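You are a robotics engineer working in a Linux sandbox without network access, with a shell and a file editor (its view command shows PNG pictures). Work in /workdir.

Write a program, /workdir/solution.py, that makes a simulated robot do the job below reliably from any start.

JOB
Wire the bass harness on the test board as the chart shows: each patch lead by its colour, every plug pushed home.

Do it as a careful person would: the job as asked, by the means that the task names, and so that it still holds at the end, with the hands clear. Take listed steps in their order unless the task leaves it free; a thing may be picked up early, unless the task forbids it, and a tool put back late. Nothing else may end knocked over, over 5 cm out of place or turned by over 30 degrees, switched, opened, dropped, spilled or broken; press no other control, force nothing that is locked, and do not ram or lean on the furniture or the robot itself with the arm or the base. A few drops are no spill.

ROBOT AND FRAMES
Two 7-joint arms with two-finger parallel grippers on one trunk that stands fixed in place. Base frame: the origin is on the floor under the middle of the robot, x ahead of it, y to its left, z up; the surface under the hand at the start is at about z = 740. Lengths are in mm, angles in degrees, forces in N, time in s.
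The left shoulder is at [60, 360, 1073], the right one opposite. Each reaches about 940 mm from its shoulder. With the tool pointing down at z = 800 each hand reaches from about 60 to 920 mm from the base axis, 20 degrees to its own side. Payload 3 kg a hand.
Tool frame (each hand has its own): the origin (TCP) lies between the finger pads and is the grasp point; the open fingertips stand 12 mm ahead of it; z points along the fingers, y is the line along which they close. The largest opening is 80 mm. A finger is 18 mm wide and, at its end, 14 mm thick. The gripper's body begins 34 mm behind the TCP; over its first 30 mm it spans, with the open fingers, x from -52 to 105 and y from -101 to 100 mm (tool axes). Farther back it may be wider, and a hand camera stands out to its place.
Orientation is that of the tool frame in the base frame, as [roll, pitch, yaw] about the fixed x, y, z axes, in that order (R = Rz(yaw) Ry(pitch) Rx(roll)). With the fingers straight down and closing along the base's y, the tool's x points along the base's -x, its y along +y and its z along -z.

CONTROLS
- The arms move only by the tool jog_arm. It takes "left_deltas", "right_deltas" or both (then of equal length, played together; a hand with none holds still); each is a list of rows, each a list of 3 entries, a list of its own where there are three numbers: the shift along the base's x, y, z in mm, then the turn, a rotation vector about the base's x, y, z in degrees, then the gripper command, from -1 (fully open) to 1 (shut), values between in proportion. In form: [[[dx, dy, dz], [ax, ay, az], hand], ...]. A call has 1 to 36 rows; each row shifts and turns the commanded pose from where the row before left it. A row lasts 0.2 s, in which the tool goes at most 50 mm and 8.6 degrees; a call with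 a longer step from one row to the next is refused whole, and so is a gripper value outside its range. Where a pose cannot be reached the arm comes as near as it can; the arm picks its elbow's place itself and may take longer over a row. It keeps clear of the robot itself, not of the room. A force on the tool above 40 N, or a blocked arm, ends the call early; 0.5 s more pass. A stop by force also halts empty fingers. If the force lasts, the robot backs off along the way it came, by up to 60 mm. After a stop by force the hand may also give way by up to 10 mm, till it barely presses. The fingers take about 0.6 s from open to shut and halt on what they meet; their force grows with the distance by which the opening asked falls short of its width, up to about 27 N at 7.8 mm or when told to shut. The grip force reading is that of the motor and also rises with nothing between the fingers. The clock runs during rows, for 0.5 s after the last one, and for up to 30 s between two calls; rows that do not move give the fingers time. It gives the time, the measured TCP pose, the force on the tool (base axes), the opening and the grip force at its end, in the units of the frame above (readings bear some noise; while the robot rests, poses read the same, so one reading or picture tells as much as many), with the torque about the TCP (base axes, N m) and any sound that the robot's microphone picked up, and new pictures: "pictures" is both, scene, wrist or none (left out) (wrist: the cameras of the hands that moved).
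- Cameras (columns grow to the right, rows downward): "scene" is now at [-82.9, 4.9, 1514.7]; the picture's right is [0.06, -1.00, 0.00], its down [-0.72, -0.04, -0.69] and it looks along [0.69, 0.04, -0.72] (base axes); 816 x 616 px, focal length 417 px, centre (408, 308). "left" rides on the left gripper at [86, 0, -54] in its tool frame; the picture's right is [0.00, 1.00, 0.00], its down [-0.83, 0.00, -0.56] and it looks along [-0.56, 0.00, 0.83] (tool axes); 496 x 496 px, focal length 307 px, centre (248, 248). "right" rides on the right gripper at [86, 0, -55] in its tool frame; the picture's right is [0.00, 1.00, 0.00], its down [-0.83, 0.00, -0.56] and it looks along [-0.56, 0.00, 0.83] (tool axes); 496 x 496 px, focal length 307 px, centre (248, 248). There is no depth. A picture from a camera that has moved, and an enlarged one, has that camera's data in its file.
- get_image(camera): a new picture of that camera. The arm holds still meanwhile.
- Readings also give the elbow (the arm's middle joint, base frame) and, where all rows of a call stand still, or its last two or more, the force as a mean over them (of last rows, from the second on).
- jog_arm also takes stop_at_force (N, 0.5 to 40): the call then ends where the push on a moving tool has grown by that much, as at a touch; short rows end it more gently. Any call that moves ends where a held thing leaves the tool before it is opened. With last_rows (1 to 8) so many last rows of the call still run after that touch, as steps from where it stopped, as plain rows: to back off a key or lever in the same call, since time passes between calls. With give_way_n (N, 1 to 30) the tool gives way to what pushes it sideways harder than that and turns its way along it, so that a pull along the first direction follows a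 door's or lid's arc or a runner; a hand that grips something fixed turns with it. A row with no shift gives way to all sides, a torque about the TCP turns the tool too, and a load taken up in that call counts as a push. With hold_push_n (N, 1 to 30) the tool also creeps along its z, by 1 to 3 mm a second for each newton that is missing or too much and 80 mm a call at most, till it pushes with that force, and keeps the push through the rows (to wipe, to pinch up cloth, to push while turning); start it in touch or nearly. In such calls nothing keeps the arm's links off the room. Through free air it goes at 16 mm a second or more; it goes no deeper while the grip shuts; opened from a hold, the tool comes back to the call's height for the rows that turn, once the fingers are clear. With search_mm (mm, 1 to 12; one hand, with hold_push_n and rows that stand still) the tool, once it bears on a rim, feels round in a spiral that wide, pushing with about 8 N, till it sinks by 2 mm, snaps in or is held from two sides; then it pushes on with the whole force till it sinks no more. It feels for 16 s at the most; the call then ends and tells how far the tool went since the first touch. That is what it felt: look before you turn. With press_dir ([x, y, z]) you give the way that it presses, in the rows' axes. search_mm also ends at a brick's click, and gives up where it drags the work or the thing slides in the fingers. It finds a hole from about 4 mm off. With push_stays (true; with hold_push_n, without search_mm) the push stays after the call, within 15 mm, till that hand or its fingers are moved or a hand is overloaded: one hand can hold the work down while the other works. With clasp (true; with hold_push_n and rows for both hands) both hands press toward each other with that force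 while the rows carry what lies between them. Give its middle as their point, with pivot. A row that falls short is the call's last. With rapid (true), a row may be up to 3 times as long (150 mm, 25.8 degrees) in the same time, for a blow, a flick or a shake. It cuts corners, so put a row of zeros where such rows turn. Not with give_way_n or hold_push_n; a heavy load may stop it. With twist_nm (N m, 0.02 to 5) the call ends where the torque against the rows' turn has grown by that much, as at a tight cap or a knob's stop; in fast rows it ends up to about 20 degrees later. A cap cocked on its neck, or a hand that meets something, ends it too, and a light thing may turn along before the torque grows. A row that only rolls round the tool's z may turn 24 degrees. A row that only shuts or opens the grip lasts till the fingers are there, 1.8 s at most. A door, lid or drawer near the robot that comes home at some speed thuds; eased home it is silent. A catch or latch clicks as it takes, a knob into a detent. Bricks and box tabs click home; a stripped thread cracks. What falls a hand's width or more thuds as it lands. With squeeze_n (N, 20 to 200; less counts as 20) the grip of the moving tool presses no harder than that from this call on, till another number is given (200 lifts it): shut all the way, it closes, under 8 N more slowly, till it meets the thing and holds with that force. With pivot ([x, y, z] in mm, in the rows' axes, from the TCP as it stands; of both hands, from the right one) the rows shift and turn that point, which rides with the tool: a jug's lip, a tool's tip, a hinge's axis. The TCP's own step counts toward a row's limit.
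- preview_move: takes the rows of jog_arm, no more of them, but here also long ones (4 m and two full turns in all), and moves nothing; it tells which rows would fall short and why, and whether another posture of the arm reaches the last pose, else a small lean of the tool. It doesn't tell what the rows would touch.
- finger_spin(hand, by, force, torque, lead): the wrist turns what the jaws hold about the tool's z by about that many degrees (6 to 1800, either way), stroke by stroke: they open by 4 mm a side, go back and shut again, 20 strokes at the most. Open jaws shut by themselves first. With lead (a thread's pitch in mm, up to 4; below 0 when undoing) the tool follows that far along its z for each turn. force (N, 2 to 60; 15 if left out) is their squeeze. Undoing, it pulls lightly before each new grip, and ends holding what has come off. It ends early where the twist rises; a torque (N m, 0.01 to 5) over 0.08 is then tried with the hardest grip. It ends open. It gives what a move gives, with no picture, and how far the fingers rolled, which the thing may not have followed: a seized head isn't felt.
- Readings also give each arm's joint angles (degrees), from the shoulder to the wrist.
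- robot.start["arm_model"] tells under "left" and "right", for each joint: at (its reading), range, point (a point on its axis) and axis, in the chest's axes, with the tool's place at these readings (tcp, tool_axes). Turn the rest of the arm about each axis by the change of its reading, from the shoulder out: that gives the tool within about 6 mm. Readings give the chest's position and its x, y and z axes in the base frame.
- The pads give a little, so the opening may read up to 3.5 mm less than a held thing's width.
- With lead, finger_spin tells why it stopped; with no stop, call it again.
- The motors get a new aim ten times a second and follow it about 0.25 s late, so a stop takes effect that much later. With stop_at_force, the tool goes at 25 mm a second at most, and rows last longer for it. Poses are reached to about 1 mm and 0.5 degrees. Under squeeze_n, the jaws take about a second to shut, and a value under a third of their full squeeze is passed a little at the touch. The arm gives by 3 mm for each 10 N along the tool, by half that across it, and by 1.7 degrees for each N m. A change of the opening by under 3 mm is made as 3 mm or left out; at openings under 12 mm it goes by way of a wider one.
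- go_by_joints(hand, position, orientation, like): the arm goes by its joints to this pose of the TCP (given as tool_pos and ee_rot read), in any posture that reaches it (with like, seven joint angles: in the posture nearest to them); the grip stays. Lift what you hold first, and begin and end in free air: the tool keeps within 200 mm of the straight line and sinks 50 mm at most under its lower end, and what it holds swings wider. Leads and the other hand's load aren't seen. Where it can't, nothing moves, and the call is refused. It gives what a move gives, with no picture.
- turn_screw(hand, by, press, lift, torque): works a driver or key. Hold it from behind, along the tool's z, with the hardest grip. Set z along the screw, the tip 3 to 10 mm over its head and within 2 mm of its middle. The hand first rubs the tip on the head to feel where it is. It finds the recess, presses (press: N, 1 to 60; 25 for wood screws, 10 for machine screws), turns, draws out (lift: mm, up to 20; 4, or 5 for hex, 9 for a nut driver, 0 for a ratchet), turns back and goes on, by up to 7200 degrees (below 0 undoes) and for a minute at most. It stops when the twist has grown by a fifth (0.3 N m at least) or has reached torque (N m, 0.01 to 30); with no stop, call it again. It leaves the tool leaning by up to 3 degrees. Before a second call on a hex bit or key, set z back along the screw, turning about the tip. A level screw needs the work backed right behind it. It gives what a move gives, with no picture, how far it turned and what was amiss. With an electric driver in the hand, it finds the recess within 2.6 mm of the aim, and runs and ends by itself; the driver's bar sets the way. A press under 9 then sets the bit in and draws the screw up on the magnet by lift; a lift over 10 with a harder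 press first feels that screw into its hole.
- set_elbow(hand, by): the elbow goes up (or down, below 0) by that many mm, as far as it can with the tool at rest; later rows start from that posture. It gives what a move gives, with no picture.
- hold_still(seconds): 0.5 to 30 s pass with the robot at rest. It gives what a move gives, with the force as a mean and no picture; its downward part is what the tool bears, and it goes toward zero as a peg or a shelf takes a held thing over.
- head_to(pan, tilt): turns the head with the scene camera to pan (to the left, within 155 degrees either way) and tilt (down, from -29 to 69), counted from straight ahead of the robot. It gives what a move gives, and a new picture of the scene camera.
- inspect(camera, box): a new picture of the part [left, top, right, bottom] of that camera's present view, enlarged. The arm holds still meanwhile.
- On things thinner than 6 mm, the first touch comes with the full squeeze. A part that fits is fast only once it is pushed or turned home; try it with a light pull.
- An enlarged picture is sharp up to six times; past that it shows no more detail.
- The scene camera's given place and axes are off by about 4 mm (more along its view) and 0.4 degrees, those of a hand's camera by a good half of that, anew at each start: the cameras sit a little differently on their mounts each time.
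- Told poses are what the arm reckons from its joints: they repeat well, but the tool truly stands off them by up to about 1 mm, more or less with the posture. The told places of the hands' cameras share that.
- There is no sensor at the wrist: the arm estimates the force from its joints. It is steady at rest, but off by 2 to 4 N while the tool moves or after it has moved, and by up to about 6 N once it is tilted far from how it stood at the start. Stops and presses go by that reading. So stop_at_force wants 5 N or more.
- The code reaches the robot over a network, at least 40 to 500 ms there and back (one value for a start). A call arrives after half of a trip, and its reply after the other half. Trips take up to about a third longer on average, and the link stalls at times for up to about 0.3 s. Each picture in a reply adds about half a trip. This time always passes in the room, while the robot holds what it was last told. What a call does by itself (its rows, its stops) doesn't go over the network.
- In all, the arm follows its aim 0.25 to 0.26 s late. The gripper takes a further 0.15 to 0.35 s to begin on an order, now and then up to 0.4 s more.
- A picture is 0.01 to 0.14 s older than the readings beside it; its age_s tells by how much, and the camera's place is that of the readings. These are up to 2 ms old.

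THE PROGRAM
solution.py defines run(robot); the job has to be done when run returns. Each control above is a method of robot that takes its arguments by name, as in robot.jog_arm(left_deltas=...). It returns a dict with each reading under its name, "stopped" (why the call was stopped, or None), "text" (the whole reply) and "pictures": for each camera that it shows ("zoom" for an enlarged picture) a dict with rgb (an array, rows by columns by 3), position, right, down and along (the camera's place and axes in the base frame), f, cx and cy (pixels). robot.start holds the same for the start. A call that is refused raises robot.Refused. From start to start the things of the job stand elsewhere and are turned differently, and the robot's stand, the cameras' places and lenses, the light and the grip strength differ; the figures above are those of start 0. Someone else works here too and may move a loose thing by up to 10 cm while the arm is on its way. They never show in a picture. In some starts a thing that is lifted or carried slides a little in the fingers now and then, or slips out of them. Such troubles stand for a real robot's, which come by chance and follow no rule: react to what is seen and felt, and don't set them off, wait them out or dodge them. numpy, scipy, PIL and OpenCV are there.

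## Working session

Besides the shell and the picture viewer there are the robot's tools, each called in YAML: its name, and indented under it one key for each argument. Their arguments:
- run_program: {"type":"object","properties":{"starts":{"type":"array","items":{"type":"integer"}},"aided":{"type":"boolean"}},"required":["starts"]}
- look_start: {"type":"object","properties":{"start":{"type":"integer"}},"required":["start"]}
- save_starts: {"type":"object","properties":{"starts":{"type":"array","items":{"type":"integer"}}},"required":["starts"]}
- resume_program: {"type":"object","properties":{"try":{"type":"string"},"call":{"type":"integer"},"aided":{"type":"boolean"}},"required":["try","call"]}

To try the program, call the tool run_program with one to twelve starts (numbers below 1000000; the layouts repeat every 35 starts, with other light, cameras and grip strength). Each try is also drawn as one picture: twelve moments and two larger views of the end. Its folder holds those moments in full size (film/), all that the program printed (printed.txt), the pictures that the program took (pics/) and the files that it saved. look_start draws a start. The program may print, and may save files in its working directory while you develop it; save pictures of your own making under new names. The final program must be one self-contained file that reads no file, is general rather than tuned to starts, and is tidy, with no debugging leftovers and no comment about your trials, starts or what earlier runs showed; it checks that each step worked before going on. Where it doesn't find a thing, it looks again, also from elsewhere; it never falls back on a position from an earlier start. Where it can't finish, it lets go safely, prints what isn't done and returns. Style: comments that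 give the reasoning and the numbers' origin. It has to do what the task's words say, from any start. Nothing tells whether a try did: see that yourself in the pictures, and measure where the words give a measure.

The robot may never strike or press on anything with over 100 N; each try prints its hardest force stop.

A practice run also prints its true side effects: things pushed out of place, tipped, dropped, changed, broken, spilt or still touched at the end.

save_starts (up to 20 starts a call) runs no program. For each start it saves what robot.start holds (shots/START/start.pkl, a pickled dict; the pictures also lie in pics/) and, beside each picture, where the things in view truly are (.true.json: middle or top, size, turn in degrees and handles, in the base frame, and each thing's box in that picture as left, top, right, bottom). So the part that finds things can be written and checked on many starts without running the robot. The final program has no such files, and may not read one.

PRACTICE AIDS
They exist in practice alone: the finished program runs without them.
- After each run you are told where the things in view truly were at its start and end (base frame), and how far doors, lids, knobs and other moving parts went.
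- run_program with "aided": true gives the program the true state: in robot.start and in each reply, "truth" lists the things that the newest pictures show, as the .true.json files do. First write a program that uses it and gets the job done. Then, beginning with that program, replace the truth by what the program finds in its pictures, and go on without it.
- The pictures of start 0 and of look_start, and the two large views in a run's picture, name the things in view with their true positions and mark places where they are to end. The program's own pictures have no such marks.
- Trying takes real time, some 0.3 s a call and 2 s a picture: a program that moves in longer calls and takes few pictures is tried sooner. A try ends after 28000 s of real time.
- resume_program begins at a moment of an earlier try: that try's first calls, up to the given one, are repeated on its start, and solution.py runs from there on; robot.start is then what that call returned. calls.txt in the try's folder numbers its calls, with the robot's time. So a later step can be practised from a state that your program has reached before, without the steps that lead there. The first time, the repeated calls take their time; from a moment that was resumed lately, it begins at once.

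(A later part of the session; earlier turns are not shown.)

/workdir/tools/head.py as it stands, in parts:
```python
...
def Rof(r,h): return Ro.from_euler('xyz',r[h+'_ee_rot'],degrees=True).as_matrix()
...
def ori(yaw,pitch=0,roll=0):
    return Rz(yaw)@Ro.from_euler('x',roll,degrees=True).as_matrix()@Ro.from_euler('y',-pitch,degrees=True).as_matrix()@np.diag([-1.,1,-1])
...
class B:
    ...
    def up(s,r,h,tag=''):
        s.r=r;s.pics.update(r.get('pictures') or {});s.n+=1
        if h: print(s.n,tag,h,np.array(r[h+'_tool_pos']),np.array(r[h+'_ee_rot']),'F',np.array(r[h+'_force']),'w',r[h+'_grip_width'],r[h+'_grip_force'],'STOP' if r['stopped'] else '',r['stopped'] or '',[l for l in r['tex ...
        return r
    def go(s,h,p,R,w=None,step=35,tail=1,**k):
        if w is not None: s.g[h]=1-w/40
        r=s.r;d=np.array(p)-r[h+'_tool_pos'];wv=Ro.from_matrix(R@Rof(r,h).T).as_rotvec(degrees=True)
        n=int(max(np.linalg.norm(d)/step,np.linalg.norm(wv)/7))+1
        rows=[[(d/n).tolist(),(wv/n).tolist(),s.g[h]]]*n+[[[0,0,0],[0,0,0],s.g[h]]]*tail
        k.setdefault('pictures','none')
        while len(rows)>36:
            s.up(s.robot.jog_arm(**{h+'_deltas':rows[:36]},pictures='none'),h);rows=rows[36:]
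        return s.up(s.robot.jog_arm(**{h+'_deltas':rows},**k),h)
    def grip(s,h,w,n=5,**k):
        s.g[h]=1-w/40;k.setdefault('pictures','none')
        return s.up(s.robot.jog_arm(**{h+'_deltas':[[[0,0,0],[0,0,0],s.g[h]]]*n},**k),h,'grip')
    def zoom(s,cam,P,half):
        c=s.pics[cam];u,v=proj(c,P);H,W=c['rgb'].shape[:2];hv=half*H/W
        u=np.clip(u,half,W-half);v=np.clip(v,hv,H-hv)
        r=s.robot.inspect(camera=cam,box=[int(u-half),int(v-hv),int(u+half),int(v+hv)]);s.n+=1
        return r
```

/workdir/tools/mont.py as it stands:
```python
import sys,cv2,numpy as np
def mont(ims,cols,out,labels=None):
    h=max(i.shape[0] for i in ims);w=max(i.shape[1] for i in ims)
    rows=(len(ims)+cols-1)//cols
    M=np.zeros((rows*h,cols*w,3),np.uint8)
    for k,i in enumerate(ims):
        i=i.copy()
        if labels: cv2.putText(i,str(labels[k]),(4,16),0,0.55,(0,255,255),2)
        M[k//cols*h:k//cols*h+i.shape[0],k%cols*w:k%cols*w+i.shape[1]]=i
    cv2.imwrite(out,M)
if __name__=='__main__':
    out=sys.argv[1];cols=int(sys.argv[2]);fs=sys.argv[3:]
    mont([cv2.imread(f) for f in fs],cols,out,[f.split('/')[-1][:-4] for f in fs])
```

```bash
cd /workdir; P=runs/006_start0/pics; head -8 runs/006_start0/printed.txt | cut -c1-120; ls $P | grep png | tr '\n' ' '; python3 - <<'E'
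import sys,glob;sys.path.insert(0,'tools')
from mont import *
fs=[f for f in sorted(glob.glob('runs/006_start0/pics/*.png')) if '000_' not in f and 'scene' not in f]
ims=[cv2.imread(f) for f in fs]
ims=[cv2.resize(i,(496,374),interpolation=cv2.INTER_AREA) if i.shape[1]>500 else i for i in ims]
mont(ims,4,'v/a.png',[f.split('/')[-1] for f in fs])
E
```

```text
1  left [ 449.8  449.5 1025.2] [ 180.    0. -180.] F [-2.1 -0.5 -2.8] w 80.0 0.0   []
2  right [ 600.1 -150.3  790.2] [-179.9   -0.2 -179.9] F [ 0.9  0.2 -1.2] w 23.7 0.0   []
3  right [ 600.2 -150.   760. ] [-179.9    0.2 -179.9] F [ 0.6 -1.9 -0.3] w 23.7 0.1   []
4  right [ 599.7 -149.9  752. ] [-179.9    0.1 -179.9] F [ 0.5 -1.8  0.8] w 23.7 0.1 STOP stopped in row 7 (right hand):
5  right [ 600.1 -149.5  769.9] [179.8  15.  179.6] F [ 1.1 -0.5 -0.9] w 23.7 0.0   []
6  right [ 600.4 -149.2  754. ] [179.9  14.9 179.6] F [ 1.5 -0.2 -1.3] w 23.7 0.2 STOP stopped in row 11 (right hand): t
7  right [ 599.8 -151.1  799.5] [ 179.9   14.9 -179.9] F [ 1.1  0.2 -0.6] w 23.7 0.1   []
8  right [ 664.6 -336.5  795.7] [179.7  15.  165.3] F [ 1.1 -0.2 -2.2] w 23.7 0.0   []
000_left.png 000_right.png 000_scene.png 010_right.png 011_right.png 012_right.png 014_right.png 015_right.png 016_zoom.png 019_right.png 019_scene.png 020_zoom.png 021_zoom.png 022_right.png 037_right.png 038_right.png 039_right.png 040_right.png 042_right.png 042_scene.png 043_zoom.png 
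```

View /workdir/v/a.png

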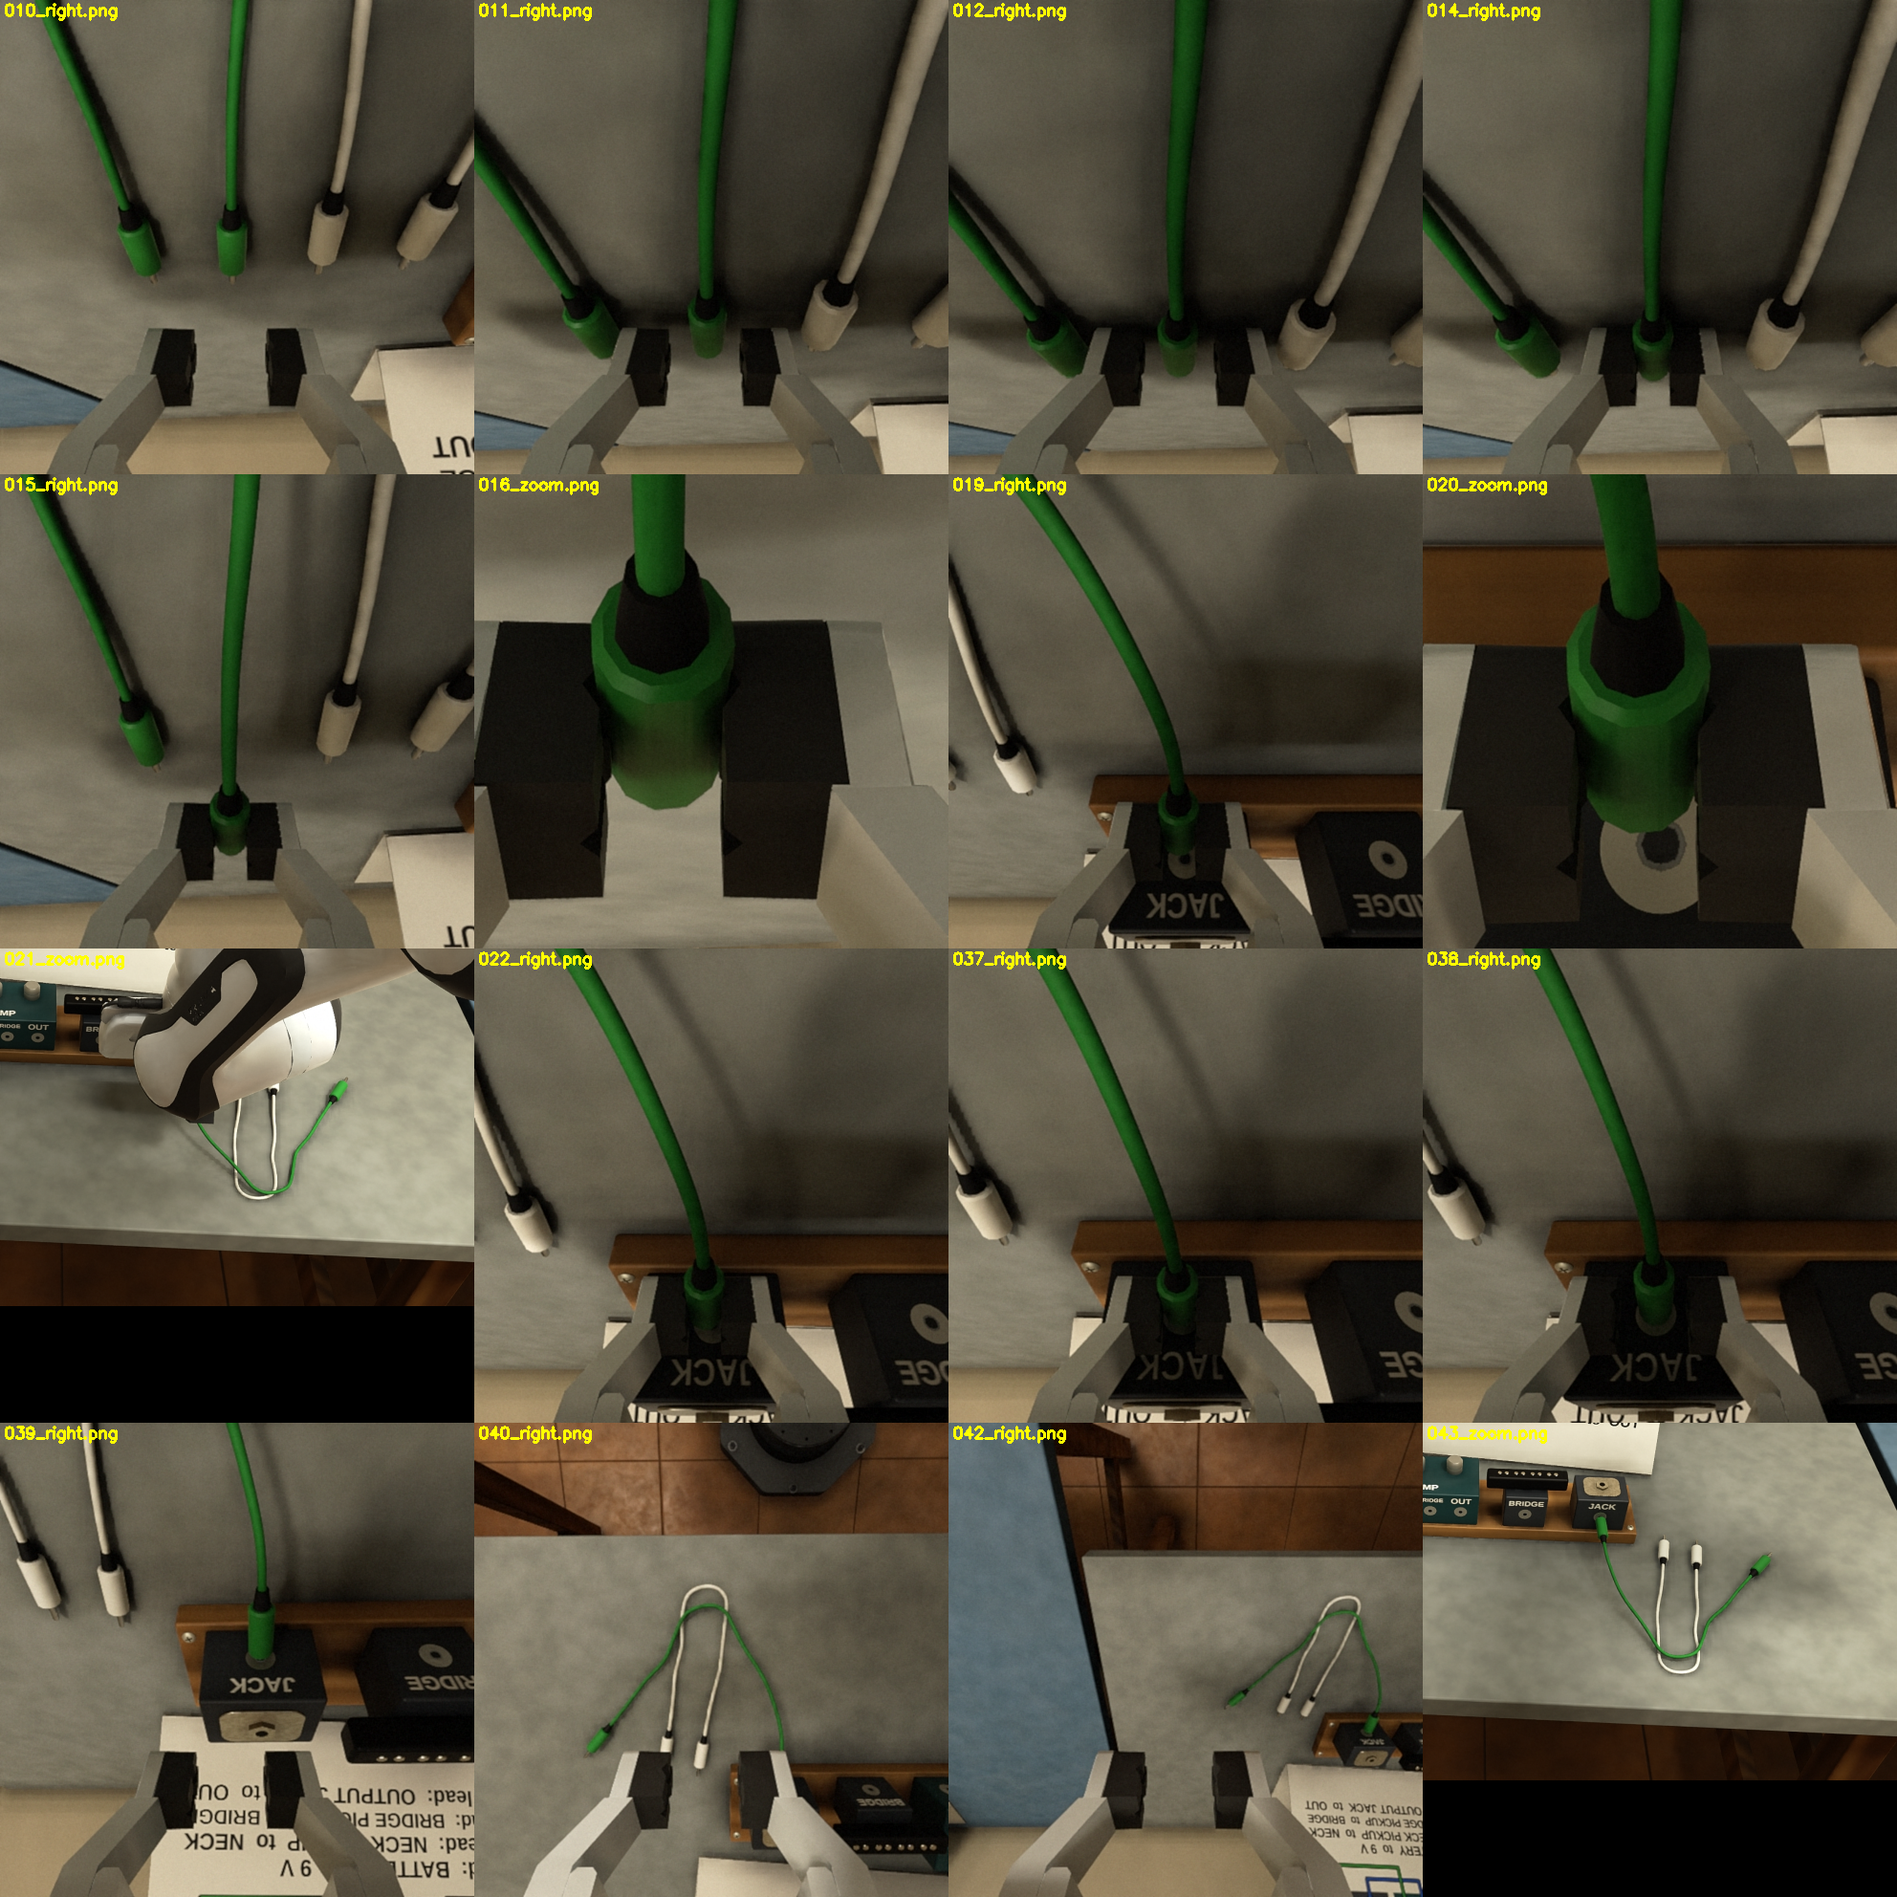

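```bash
cd /workdir; python3 - <<'E'
s=open('tools/head.py').read()
s=s.replace("s.n=0\n","s.n=0\n        s.P={h:np.array(s.r[h+'_tool_pos']) for h in s.g};s.R={h:Rof(s.r,h) for h in s.g}\n        for h in s.g:\n            if s.r[h+'_grip_force']>10: s.g[h]=1\n            else: s.g[h]=1-s.r[h+'_grip_width']/40\n",1)
s=s.replace("d=np.array(p)-r[h+'_tool_pos'];wv=Ro.from_matrix(R@Rof(r,h).T).as_rotvec(degrees=True)","d=np.array(p)-s.P[h];wv=Ro.from_matrix(R@s.R[h].T).as_rotvec(degrees=True);s.P[h]=np.array(p,float);s.R[h]=R")
s=s.replace("s.n+=1\n        if h: print","s.n+=1\n        if h and r['stopped']: s.P[h]=np.array(r[h+'_tool_pos']);s.R[h]=Rof(r,h)\n        if h: print")
s=s.replace("'STOP' if r['stopped'] else '',r['stopped'] or '',","")
s=s.replace("[l for l in","[l[:110] for l in")
open('tools/head.py','w').write(s)
E
cat tools/head.py > solution.py; cat >> solution.py <<'E'
def run(robot):
    b=B(robot);h='right'
    S=np.array([694,-183.0,782.7]);R=ori(0,15);dz=8.3
    b.go(h,S+[-40,0,dz],R,pictures='wrist')
    b.zoom(h,S+[-40,0,0],70)
    for i in range(17):
        r=b.go(h,S+[-34+1.5*i,0,dz],R,tail=2)
        if r[h+'_force'][0]<-28: break
    print(r['text'], list(r.keys()))
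    b.up(robot.get_image(camera=h),None)
    for i in range(8):
        r=b.go(h,b.P[h]-[1,0,0],R,tail=2)
        if r[h+'_force'][0]>4: break
    b.grip(h,22,pictures='wrist')
    b.go(h,b.P[h]+[-10,0,60],R,pictures='wrist',step=15)
    b.go(h,[450,-450,1025],ori(0,0),pictures='both')
    b.zoom('scene',[690,-190,780],60)
E
```

```text
(no output)
```

resume_program:
  try: "runs/006_start0"
  call: 14
  aided: true

```text
start 0: the program ran to its end; ended at 66 s after 32 calls; force stops 0; side effects: none; picture: runs/007_start0/film.png
truly, at the start (base frame, mm): red patch lead middle [743.0, 343.0, 743.0]; red plug middle [844.0, 365.0, 746.0], turned -88.0 degrees; red plug middle [845.0, 327.0, 746.0], turned -88.0 degrees; white patch lead middle [571.0, -262.0, 743.0]; white plug middle [677.0, -262.0, 746.0], turned -100.0 degrees; white plug middle [671.0, -299.0, 746.0], turned -100.0 degrees; blue patch lead middle [652.0, 321.0, 744.0]; blue plug middle [741.0, 379.0, 746.0], turned -68.0 degrees; blue plug middle [756.0, 344.0, 746.0], turned -66.0 degrees; green patch lead middle [563.0, -329.0, 743.0]; green plug middle [669.0, -338.0, 746.0], turned -105.0 degrees; green plug middle [659.0, -375.0, 746.0], turned -105.0 degrees
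truly, at the end (base frame, mm): red patch lead middle [743.0, 343.0, 743.0]; red plug middle [844.0, 365.0, 746.0], turned -88.0 degrees; red plug middle [845.0, 327.0, 746.0], turned -88.0 degrees; white patch lead middle [571.0, -263.0, 743.0]; white plug middle [677.0, -262.0, 746.0], turned -100.0 degrees; white plug middle [671.0, -299.0, 746.0], turned -100.0 degrees; blue patch lead middle [652.0, 321.0, 744.0]; blue plug middle [741.0, 379.0, 746.0], turned -68.0 degrees; blue plug middle [756.0, 344.0, 746.0], turned -66.0 degrees; green patch lead middle [574.0, -270.0, 744.0]; green plug middle [670.0, -183.0, 754.0], turned -61.0 degrees; green plug middle [659.0, -372.0, 746.0], turned -128.0 degrees
 784.5] [-179.5   13.7 -179.7] F [-19.   -3.6  -4.6] w 10.3 27.1 []
19  right [ 674.9 -183.   785. ] [-179.5   13.7 -179.7] F [-18.8  -3.5  -5.1] w 10.3 27.1 []
t: 48.0
left_tool_pos: [449.6, 449.4, 1025.3]
left_ee_rot: [180.0, 0.0, -180.0]
left_force: [-0.6, 0.8, -2.7]
left_mean force: [-0.59, 0.73, -2.76]
left_ft_torque: [-0.17, -0.07, -0.08]
left_grip_width: 80.0
left_grip_force: 0.2
left_joint angles: [-5.1, -22.7, -7.7, 149.3, -3.7, 53.3, -10.0]
left_elbow: [12.8, 367.1, 1396.0]
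right_tool_pos: [674.9, -183.0, 785.0]
right_ee_rot: [-179.5, 13.7, -179.7]
right_force: [-18.8, -3.5, -5.1]
right_mean force: [-18.79, -3.45, -5.17]
right_ft_torque: [0.24, -0.05, -0.23]
right_grip_width: 10.3
right_grip_force: 27.1
right_joint angles: [20.0, 38.1, -4.0, 114.7, -7.8, 14.4, 24.2]
right_elbow: [305.8, -277.1, 1271.0]
right joints allow a turn about the tool's z of: [140.0, -270.0]
chest position: [-0.4, -0.1, 1073.0]
chest axes: [[1.0, 0.0, 0.0003], [0.0, 1.0, 0.0001], [-0.0003, -0.0001, 1.0]]
head pan, tilt: [3.5, 46.1] ['stopped', 'text', 't', 'left_tool_pos', 'left_ee_rot', 'left_force', 'left_mean force', 'left_ft_torque', 'left_grip_width', 'left_grip_force', 'left_joint angles', 'left_elbow', 'right_tool_pos', 'right_ee_rot', 'right_force', 'right_mean force', 'right_ft_torque', 'right_grip_width', 'right_grip_force', 'right_joint angles', 'right_elbow', "right joints allow a turn about the tool's z of", 'chest position', 'chest axes', 'head pan, tilt', 'truth', 'pictures']
21  right [ 674.9 -183.   785. ] [-179.5   13.7 -179.7] F [-18.7  -3.5  -5.1] w 10.3 27.4 []
22  right [ 674.9 -183.   784.9] [-179.5   13.8 -179.7] F [-16.3  -3.2  -4.5] w 10.3 27.5 []
23  right [ 674.9 -183.   784.9] [-179.5   13.8 -179.7] F [-12.5  -2.5  -7.1] w 10.3 26.8 []
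24  right [ 674.9 -182.4  786.1] [-179.6   14.  -179.7] F [-11.3  -2.1  -4.3] w 10.3 26.9 []
25  right [ 675.2 -181.7  787.8] [-179.6   14.2 -179.7] F [-8.8 -1.4 -2.3] w 10.3 26.8 []
26  right [ 675.1 -181.9  788.7] [-179.7   14.4 -179.7] F [-4.2 -0.5 -2. ] w 10.3 27.0 []
27  right [ 675.1 -181.9  788.7] [-179.7   14.4 -179.7] F [-4.3 -0.7 -1.9] w 10.3 26.6 []
28  right [ 675.  -182.1  790.3] [-179.7   14.6 -179.7] F [-2.6 -0.4 -1.9] w 10.3 27.2 []
29 grip right [ 674.9 -183.1  790.2] [-179.7   14.6 -179.7] F [ 0.6 -0.5 -1.2] w 22.4 0.1 []
30  right [ 665.3 -183.2  850.3] [-179.7   14.6 -179.7] F [ 1.7  0.1 -1.8] w 22.4 0.0 []
31  right [ 449. -450. 1024.] [-179.8   -0.1 -179.9] F [ 0.2  0.8 -1.6] w 22.4 0.0 []
```

```bash
cd /workdir; cat > tools/pics.py <<'E'
import sys,glob;sys.path.insert(0,'tools')
from mont import *
# usage: pics.py run [first last] [cols] [size]
a=sys.argv;lo=int(a[2]) if len(a)>2 else 1;hi=int(a[3]) if len(a)>3 else 9999;cols=int(a[4]) if len(a)>4 else 4;sz=int(a[5]) if len(a)>5 else 400
d=glob.glob('runs/%s*'%a[1])[0]
fs=[f for f in sorted(glob.glob(d+'/pics/*.png')) if lo<=int(f.split('/')[-1].split('_')[0])<=hi]
ims=[cv2.imread(f) for f in fs]
ims=[cv2.resize(i,(sz,sz*i.shape[0]//i.shape[1]),interpolation=cv2.INTER_AREA) for i in ims]
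mont(ims,cols,'v/a.png',[f.split('/')[-1][:-4] for f in fs]);print(len(fs))
E
head -20 runs/007_start0/printed.txt | cut -c1-140; python3 tools/pics.py 007 17
```

```text
1  right [ 653.4 -182.7  790.4] [-179.7   14.7 -179.8] F [ 1.   0.4 -1.6] w 10.3 26.8 []
3  right [ 659.4 -182.6  790. ] [-179.7   14.7 -179.8] F [-0.4  0.2 -1.9] w 10.3 26.9 []
4  right [ 660.7 -182.7  790.1] [-179.7   14.7 -179.8] F [-0.2 -0.1 -1.8] w 10.3 27.2 []
5  right [ 662.4 -182.5  789.8] [-179.7   14.7 -179.8] F [ 0.1  0.  -1.6] w 10.3 27.2 []
6  right [ 663.5 -182.5  789.9] [-179.7   14.7 -179.8] F [-0.3 -0.2 -1.5] w 10.3 26.9 []
7  right [ 663.5 -182.4  789.7] [-179.7   14.6 -179.8] F [-6.3 -1.1  0.1] w 10.3 27.0 []
8  right [ 663.5 -182.4  789.8] [-179.6   14.5 -179.8] F [-9.8 -1.5  0.8] w 10.3 27.3 []
9  right [ 663.6 -182.5  789.8] [-179.6   14.4 -179.7] F [-15.4  -0.9   2.2] w 10.3 27.3 []
10  right [ 663.6 -182.5  789.8] [-179.6   14.3 -179.7] F [-18.6  -1.3   2.9] w 10.3 27.1 []
11  right [ 663.8 -182.6  788.9] [-179.5   14.1 -179.7] F [-22.8  -1.5   2.1] w 10.3 26.7 []
12  right [ 664.3 -182.5  788.5] [-179.5   13.9 -179.7] F [-24.9  -2.    1.5] w 10.3 27.3 []
13  right [ 664.6 -182.5  787.9] [-179.5   13.8 -179.7] F [-26.5  -2.4   0.5] w 10.1 26.6 []
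14  right [ 666.1 -182.6  786.5] [-179.4   13.7 -179.6] F [-27.1  -2.8  -1.5] w 10.3 26.5 []
15  right [ 667.1 -182.5  785.8] [-179.4   13.6 -179.6] F [-27.3  -3.1  -1.6] w 10.3 27.0 []
16  right [ 669.2 -182.4  784.8] [-179.4   13.6 -179.6] F [-24.4  -3.1  -3.8] w 10.3 27.2 []
17  right [ 671.7 -183.1  784.9] [-179.5   13.6 -179.7] F [-21.3  -3.4  -4.8] w 10.3 27.2 []
18  right [ 673.6 -183.   784.5] [-179.5   13.7 -179.7] F [-19.   -3.6  -4.6] w 10.3 27.1 []
19  right [ 674.9 -183.   785. ] [-179.5   13.7 -179.7] F [-18.8  -3.5  -5.1] w 10.3 27.1 []
t: 48.0
left_tool_pos: [449.6, 449.4, 1025.3]
8
```

View /workdir/v/a.png

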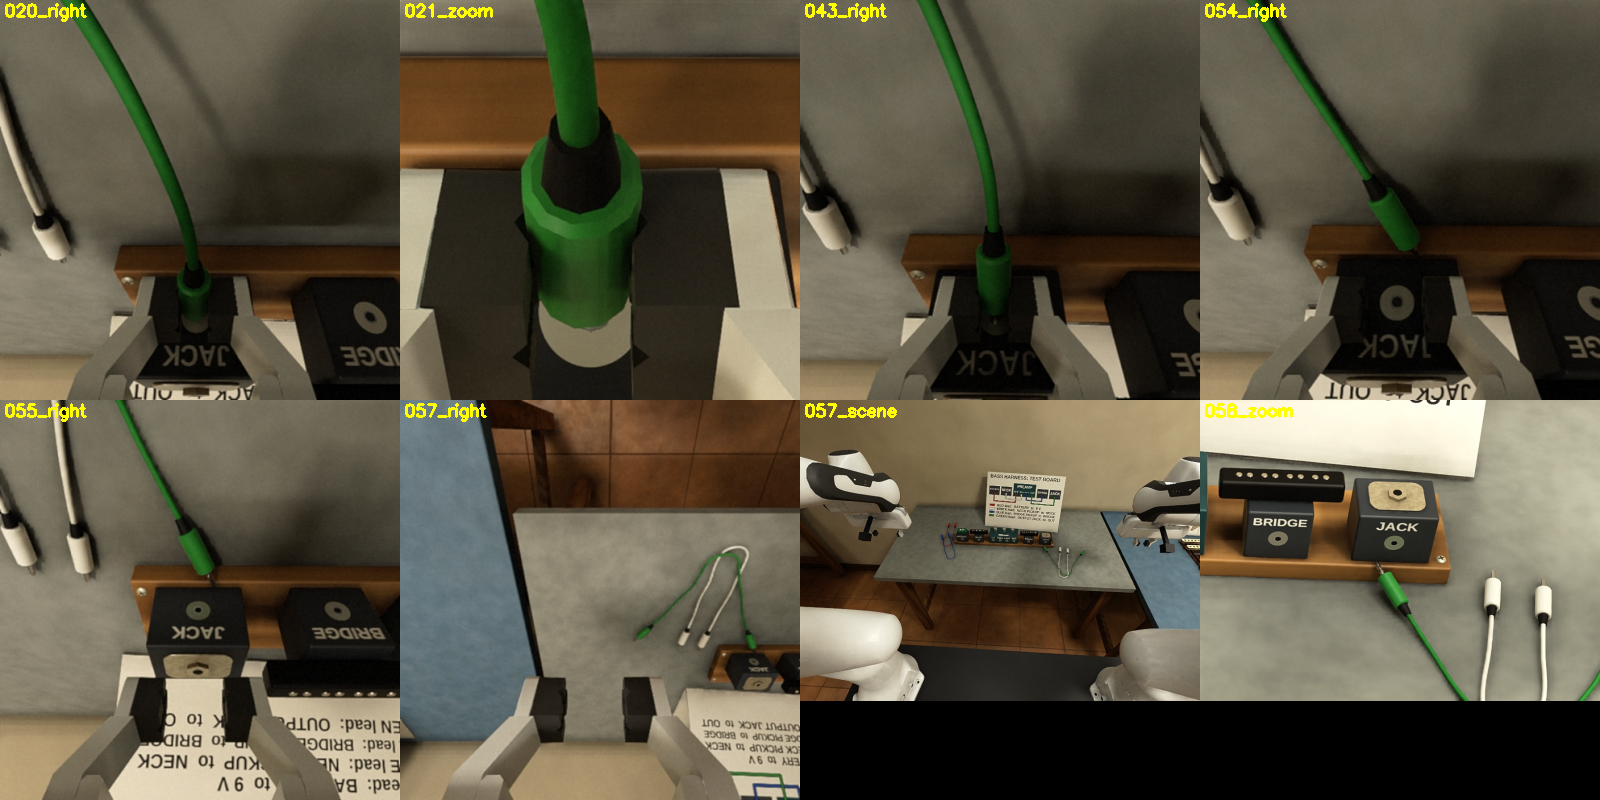

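```bash
cd /workdir; cat tools/head.py > solution.py; cat >> solution.py <<'E'
def run(robot):
    b=B(robot);h='right'
    S=np.array([694,-182.8,780.]);R=ori(0,15);dz=7.3
    b.go(h,S+[-40,0,dz],R)
    for i in range(20):
        r=b.go(h,S+[-32+1.5*i,0,dz],R,tail=2)
        if r[h+'_force'][0]<-32: break
    b.up(robot.get_image(camera=h),None)
    for i in range(9):
        r=b.go(h,b.P[h]-[1.5,0,0],R,tail=2)
        if r[h+'_force'][0]>5: break
    b.go(h,b.P[h]+[2,0,0],R,tail=2)
    b.grip(h,22,pictures='wrist')
    b.go(h,b.P[h]+[-10,0,60],R,pictures='wrist',step=15)
    b.go(h,[450,-450,1025],ori(0,0),pictures='both')
    b.zoom('scene',[690,-190,780],60)
E
```

```text
(no output)
```

resume_program:
  try: "runs/006_start0"
  call: 14
  aided: true

```text
start 0: the program ran to its end; ended at 73 s after 36 calls; force stops 1, the hardest at 40 N; side effects: none; picture: runs/008_start0/film.png
truly, at the start (base frame, mm): red patch lead middle [743.0, 343.0, 743.0]; red plug middle [844.0, 365.0, 746.0], turned -88.0 degrees; red plug middle [845.0, 327.0, 746.0], turned -88.0 degrees; white patch lead middle [571.0, -262.0, 743.0]; white plug middle [677.0, -262.0, 746.0], turned -100.0 degrees; white plug middle [671.0, -299.0, 746.0], turned -100.0 degrees; blue patch lead middle [652.0, 321.0, 744.0]; blue plug middle [741.0, 379.0, 746.0], turned -68.0 degrees; blue plug middle [756.0, 344.0, 746.0], turned -66.0 degrees; green patch lead middle [563.0, -329.0, 743.0]; green plug middle [669.0, -338.0, 746.0], turned -105.0 degrees; green plug middle [659.0, -375.0, 746.0], turned -105.0 degrees
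truly, at the end (base frame, mm): red patch lead middle [743.0, 343.0, 743.0]; red plug middle [844.0, 365.0, 746.0], turned -88.0 degrees; red plug middle [845.0, 327.0, 746.0], turned -88.0 degrees; white patch lead middle [571.0, -262.0, 743.0]; white plug middle [677.0, -262.0, 746.0], turned -100.0 degrees; white plug middle [671.0, -299.0, 746.0], turned -100.0 degrees; blue patch lead middle [652.0, 321.0, 744.0]; blue plug middle [741.0, 379.0, 746.0], turned -68.0 degrees; blue plug middle [756.0, 344.0, 746.0], turned -66.0 degrees; green patch lead middle [578.0, -257.0, 752.0]; green plug middle [675.0, -183.0, 779.0], turned -90.0 degrees; green plug middle [659.0, -372.0, 746.0], turned -130.0 degrees
.5 []
9  right [ 669.4 -182.3  786.1] [-179.9   14.6 -179.9] F [-5.9  1.9  0.6] w 10.1 27.2 []
10  right [ 670.8 -182.5  786.2] [-179.8   14.4 -179.9] F [-9.   1.2  1.9] w 10.1 27.3 []
11  right [ 670.8 -182.5  786.3] [-179.8   14.3 -179.9] F [-12.3   0.8   2.8] w 10.1 27.2 []
12  right [ 670.8 -182.4  786.3] [-179.7   14.2 -179.9] F [-18.3   0.    4.4] w 10.1 27.4 []
13  right [ 671.1 -182.4  786.3] [-179.7   14.1 -179.9] F [-20.7  -0.4   5. ] w 10.1 27.1 []
14  right [ 671.6 -182.2  786.2] [-179.7   14.   180. ] F [-24.2  -1.3   6. ] w 10.1 26.7 []
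15  right [ 672.  -182.1  786. ] [-179.7   13.9 -179.9] F [-26.6  -1.6   6.1] w 10.1 27.4 []
16  right [ 672.3 -182.2  786.2] [-179.6   13.7  180. ] F [-28.6  -1.8   4.9] w 10.3 27.1 []
17  right [ 674.  -182.1  785.6] [-179.6   13.7  180. ] F [-28.6  -1.9   5.2] w 10.3 26.9 []
18  right [ 675.4 -182.   785.4] [-179.6   13.7  180. ] F [-28.3  -2.1   5.2] w 10.1 27.5 []
19  right [ 676.9 -182.2  785.3] [-179.6   13.7  180. ] F [-28.4  -2.6   5. ] w 10.3 27.3 []
20  right [ 680.9 -182.1  785.1] [-179.8   13.6 -179.9] F [-1.2  0.4 -0.6] w 10.3 26.9 ['stopped in row 3 (right hand): the force on the tool passed its limit at 40 N (the readings are from after the']
21  right [ 681.  -182.1  785. ] [-179.7   14.1 -179.8] F [-27.8  -2.4   2.5] w 10.3 26.3 []
23  right [ 681.  -182.1  785. ] [-179.7   14.1 -179.9] F [-25.3  -2.    1.8] w 10.3 27.0 []
24  right [ 681.  -182.1  785. ] [-179.7   14.2 -179.8] F [-19.4  -1.2   0.1] w 10.3 27.4 []
25  right [ 681.  -182.1  785. ] [-179.7   14.2 -179.9] F [-16.5  -0.7  -0.7] w 10.3 26.8 []
26  right [ 680.9 -182.1  784.9] [-179.7   14.4 -179.9] F [-10.3   0.2  -2.3] w 10.3 27.0 []
27  right [ 680.9 -182.2  784.9] [-179.8   14.5 -179.9] F [-7.2  0.6 -3.3] w 10.3 26.3 []
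28  right [ 680.9 -182.2  784.9] [-179.9   14.7 -179.9] F [-1.6  2.  -5. ] w 10.3 27.3 []
29  right [ 680.8 -182.2  784.9] [-179.9   14.8 -179.9] F [ 1.4  2.5 -6. ] w 10.3 27.3 []
30  right [ 679.  -182.4  785.1] [-179.9   14.9 -179.8] F [ 1.7  2.4 -5.7] w 10.3 27.3 []
31  right [ 678.1 -182.4  785.2] [-179.9   14.9 -179.8] F [ 1.5  2.5 -5.7] w 10.3 26.7 []
32  right [ 678.1 -182.4  785.2] [-179.9   14.9 -179.8] F [-1.8  2.  -4.7] w 10.3 26.8 []
33 grip right [ 678.1 -182.3  785.2] [-179.9   14.8 -179.8] F [ 0.2 -0.2 -0.8] w 22.4 0.0 []
34  right [ 668.9 -182.9  846.9] [-179.9   15.3 -179.8] F [-0.7 -1.6 -0.6] w 22.4 0.0 []
35  right [ 451.1 -450.7 1024.7] [ 179.9    0.5 -180. ] F [ 1.1 -0.7 -1.8] w 22.4 0.1 []
```

```bash
cd /workdir; cat runs/008_start0/printed.txt | cut -c1-170|head -12; python3 tools/pics.py 008 17
```

```text
1  right [ 653.4 -182.9  786.6] [-179.9   14.8  179.7] F [ 1.   0.4 -1.7] w 10.1 26.8 []
2  right [ 661.2 -183.4  786.4] [-179.9   14.8  179.7] F [-0.5 -0.7 -1.7] w 10.1 27.0 []
3  right [ 662.9 -183.2  786.6] [-179.9   14.8  179.7] F [-0.7 -0.9 -1.5] w 10.1 27.6 []
4  right [ 664.7 -182.7  786.8] [-179.9   14.8  179.7] F [-0.8 -0.2 -1.5] w 10.1 26.9 []
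5  right [ 665.4 -182.4  786.3] [-179.9   14.8  179.8] F [-2.   2.4 -3.3] w 10.1 26.8 []
6  right [ 666.8 -182.2  786.2] [-179.9   14.7  179.8] F [-2.9  1.2 -1.2] w 10.1 26.7 []
7  right [ 667.4 -182.5  786.2] [-179.9   14.6  179.9] F [-4.7  2.1 -1.9] w 10.1 26.8 []
8  right [ 668.4 -182.4  786.1] [-179.9   14.6 -179.9] F [-6.4  1.8  0.4] w 10.1 26.5 []
9  right [ 669.4 -182.3  786.1] [-179.9   14.6 -179.9] F [-5.9  1.9  0.6] w 10.1 27.2 []
10  right [ 670.8 -182.5  786.2] [-179.8   14.4 -179.9] F [-9.   1.2  1.9] w 10.1 27.3 []
11  right [ 670.8 -182.5  786.3] [-179.8   14.3 -179.9] F [-12.3   0.8   2.8] w 10.1 27.2 []
12  right [ 670.8 -182.4  786.3] [-179.7   14.2 -179.9] F [-18.3   0.    4.4] w 10.1 27.4 []
6
```

View /workdir/v/a.png

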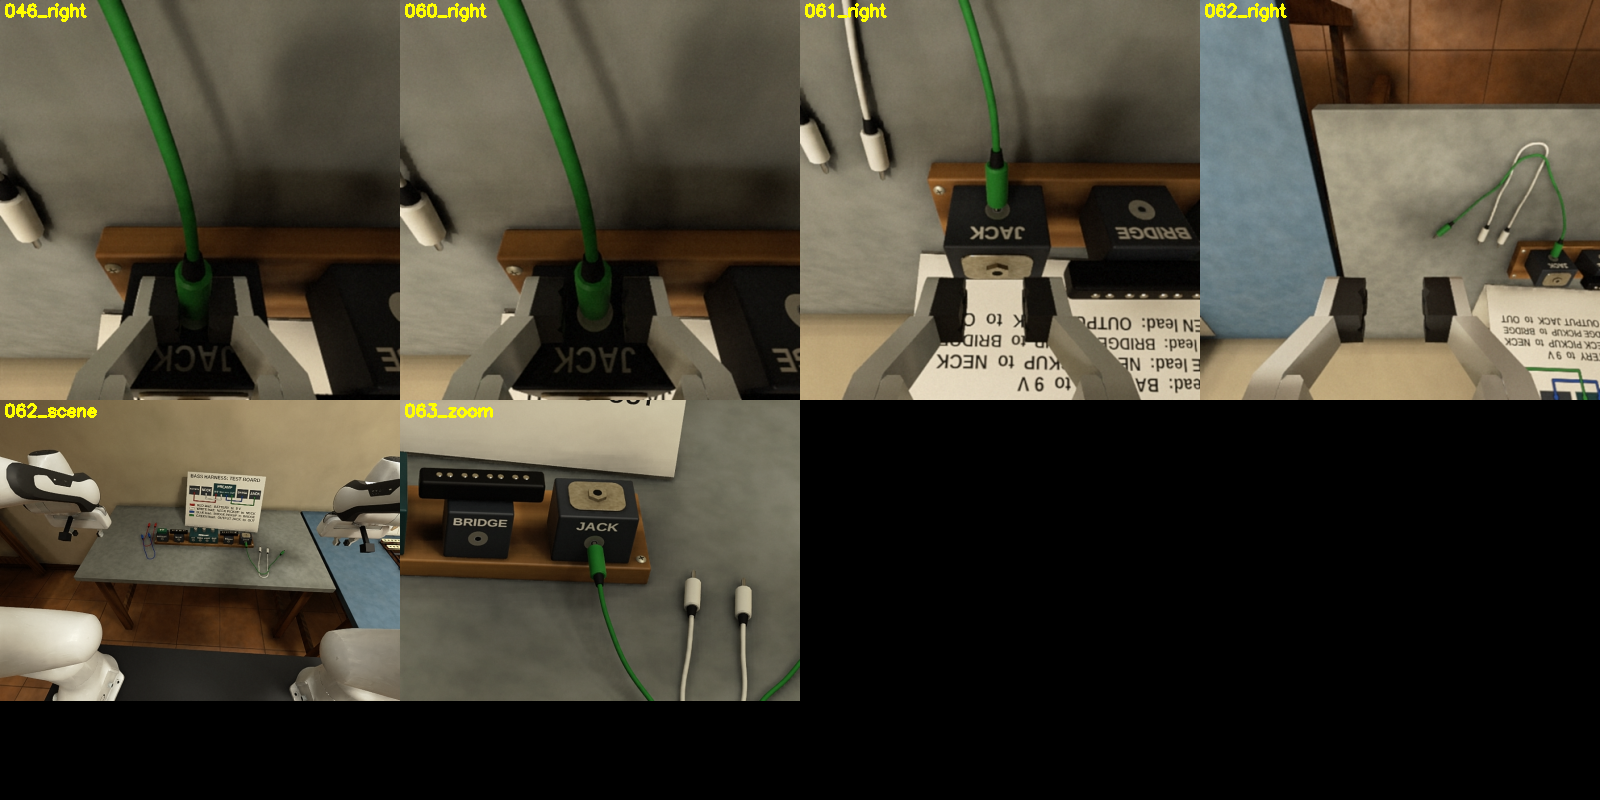

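```bash
cd /workdir; cat tools/head.py > solution.py; cat >> solution.py <<'E'
def run(robot):
    b=B(robot);h='right'
    S=np.array([694,-182.8,780.]);R=ori(0,15);dz=7.3
    b.go('left',[600,150,900],ori(-45,0),w=70)
    b.go('left',[610,60,810],ori(-90,22),pictures='wrist')
    b.go(h,S+[-40,0,dz],R,pictures='wrist');b.zoom(h,S+[-40,0,0],60)
    b.zoom('left',S+[-20,0,0],42)
    for x in (-30,-27,-23.5,-20):
        r=b.go(h,S+[x,0,dz],R,tail=2,step=2)
        b.zoom('left',S+[-20,0,0],42)
    b.grip(h,22)
    b.zoom('left',S+[-20,0,0],42)
    b.go(h,b.P[h]+[-10,0,60],R,step=15)
    b.zoom('left',S+[-20,0,0],42)
E
```

```text
(no output)
```

resume_program:
  try: "runs/006_start0"
  call: 14
  aided: true

```text
start 0: the program ran to its end; ended at 45 s after 17 calls; force stops 0; side effects: none; picture: runs/009_start0/film.png
truly, at the start (base frame, mm): red patch lead middle [743.0, 343.0, 743.0]; red plug middle [844.0, 365.0, 746.0], turned -88.0 degrees; red plug middle [845.0, 327.0, 746.0], turned -88.0 degrees; white patch lead middle [571.0, -262.0, 743.0]; white plug middle [677.0, -262.0, 746.0], turned -100.0 degrees; white plug middle [671.0, -299.0, 746.0], turned -100.0 degrees; blue patch lead middle [652.0, 321.0, 744.0]; blue plug middle [741.0, 379.0, 746.0], turned -68.0 degrees; blue plug middle [756.0, 344.0, 746.0], turned -66.0 degrees; green patch lead middle [563.0, -329.0, 743.0]; green plug middle [669.0, -338.0, 746.0], turned -105.0 degrees; green plug middle [659.0, -375.0, 746.0], turned -105.0 degrees
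truly, at the end (base frame, mm): red patch lead middle [743.0, 343.0, 743.0]; red plug middle [844.0, 365.0, 746.0], turned -88.0 degrees; red plug middle [845.0, 327.0, 746.0], turned -88.0 degrees; white patch lead middle [571.0, -262.0, 743.0]; white plug middle [677.0, -262.0, 746.0], turned -100.0 degrees; white plug middle [671.0, -299.0, 746.0], turned -100.0 degrees; blue patch lead middle [652.0, 321.0, 744.0]; blue plug middle [741.0, 379.0, 746.0], turned -68.0 degrees; blue plug middle [756.0, 344.0, 746.0], turned -66.0 degrees; green patch lead middle [578.0, -258.0, 753.0]; green plug middle [676.0, -183.0, 779.0], turned -90.0 degrees; green plug middle [659.0, -372.0, 746.0], turned -129.0 degrees; wiring chart middle [919.0, -65.0, 873.0], turned -95.0 degrees
1  left [599.4 150.  899.7] [179.9  -0.2 135.2] F [-1.2  0.  -3. ] w 69.9 0.0 []
2  left [609.7  60.4 810.1] [-180.    21.9   90.2] F [-0.4  0.6 -2.7] w 69.9 0.1 []
3  right [ 652.7 -182.2  786.4] [-179.8   14.8  179.8] F [ 1.6 -0.1 -1.6] w 10.3 27.4 []
6  right [ 663.2 -182.8  786.4] [-179.8   14.8  179.8] F [ 1.2  0.7 -0.7] w 10.3 26.9 []
8  right [ 666.  -182.2  786.7] [-179.8   14.8  179.9] F [-1.2  3.  -0.8] w 10.3 27.0 []
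10  right [ 668.1 -182.3  787. ] [-179.8   14.7 -179.9] F [-4.4  2.6 -0.2] w 10.3 26.5 []
12  right [ 671.8 -182.2  786.9] [-179.8   14.6 -179.9] F [-6.   2.   0.7] w 10.3 27.2 []
14 grip right [ 671.7 -182.2  786.9] [-179.8   14.7 -179.9] F [ 0.9  1.  -1.3] w 22.4 0.1 []
16  right [ 663.4 -183.3  846.8] [-179.8   14.7 -179.9] F [ 0.5 -0.7 -4.1] w 22.4 0.1 []
```

```bash
cd /workdir; python3 tools/pics.py 009 17 999 4 496
```

```text
10
```

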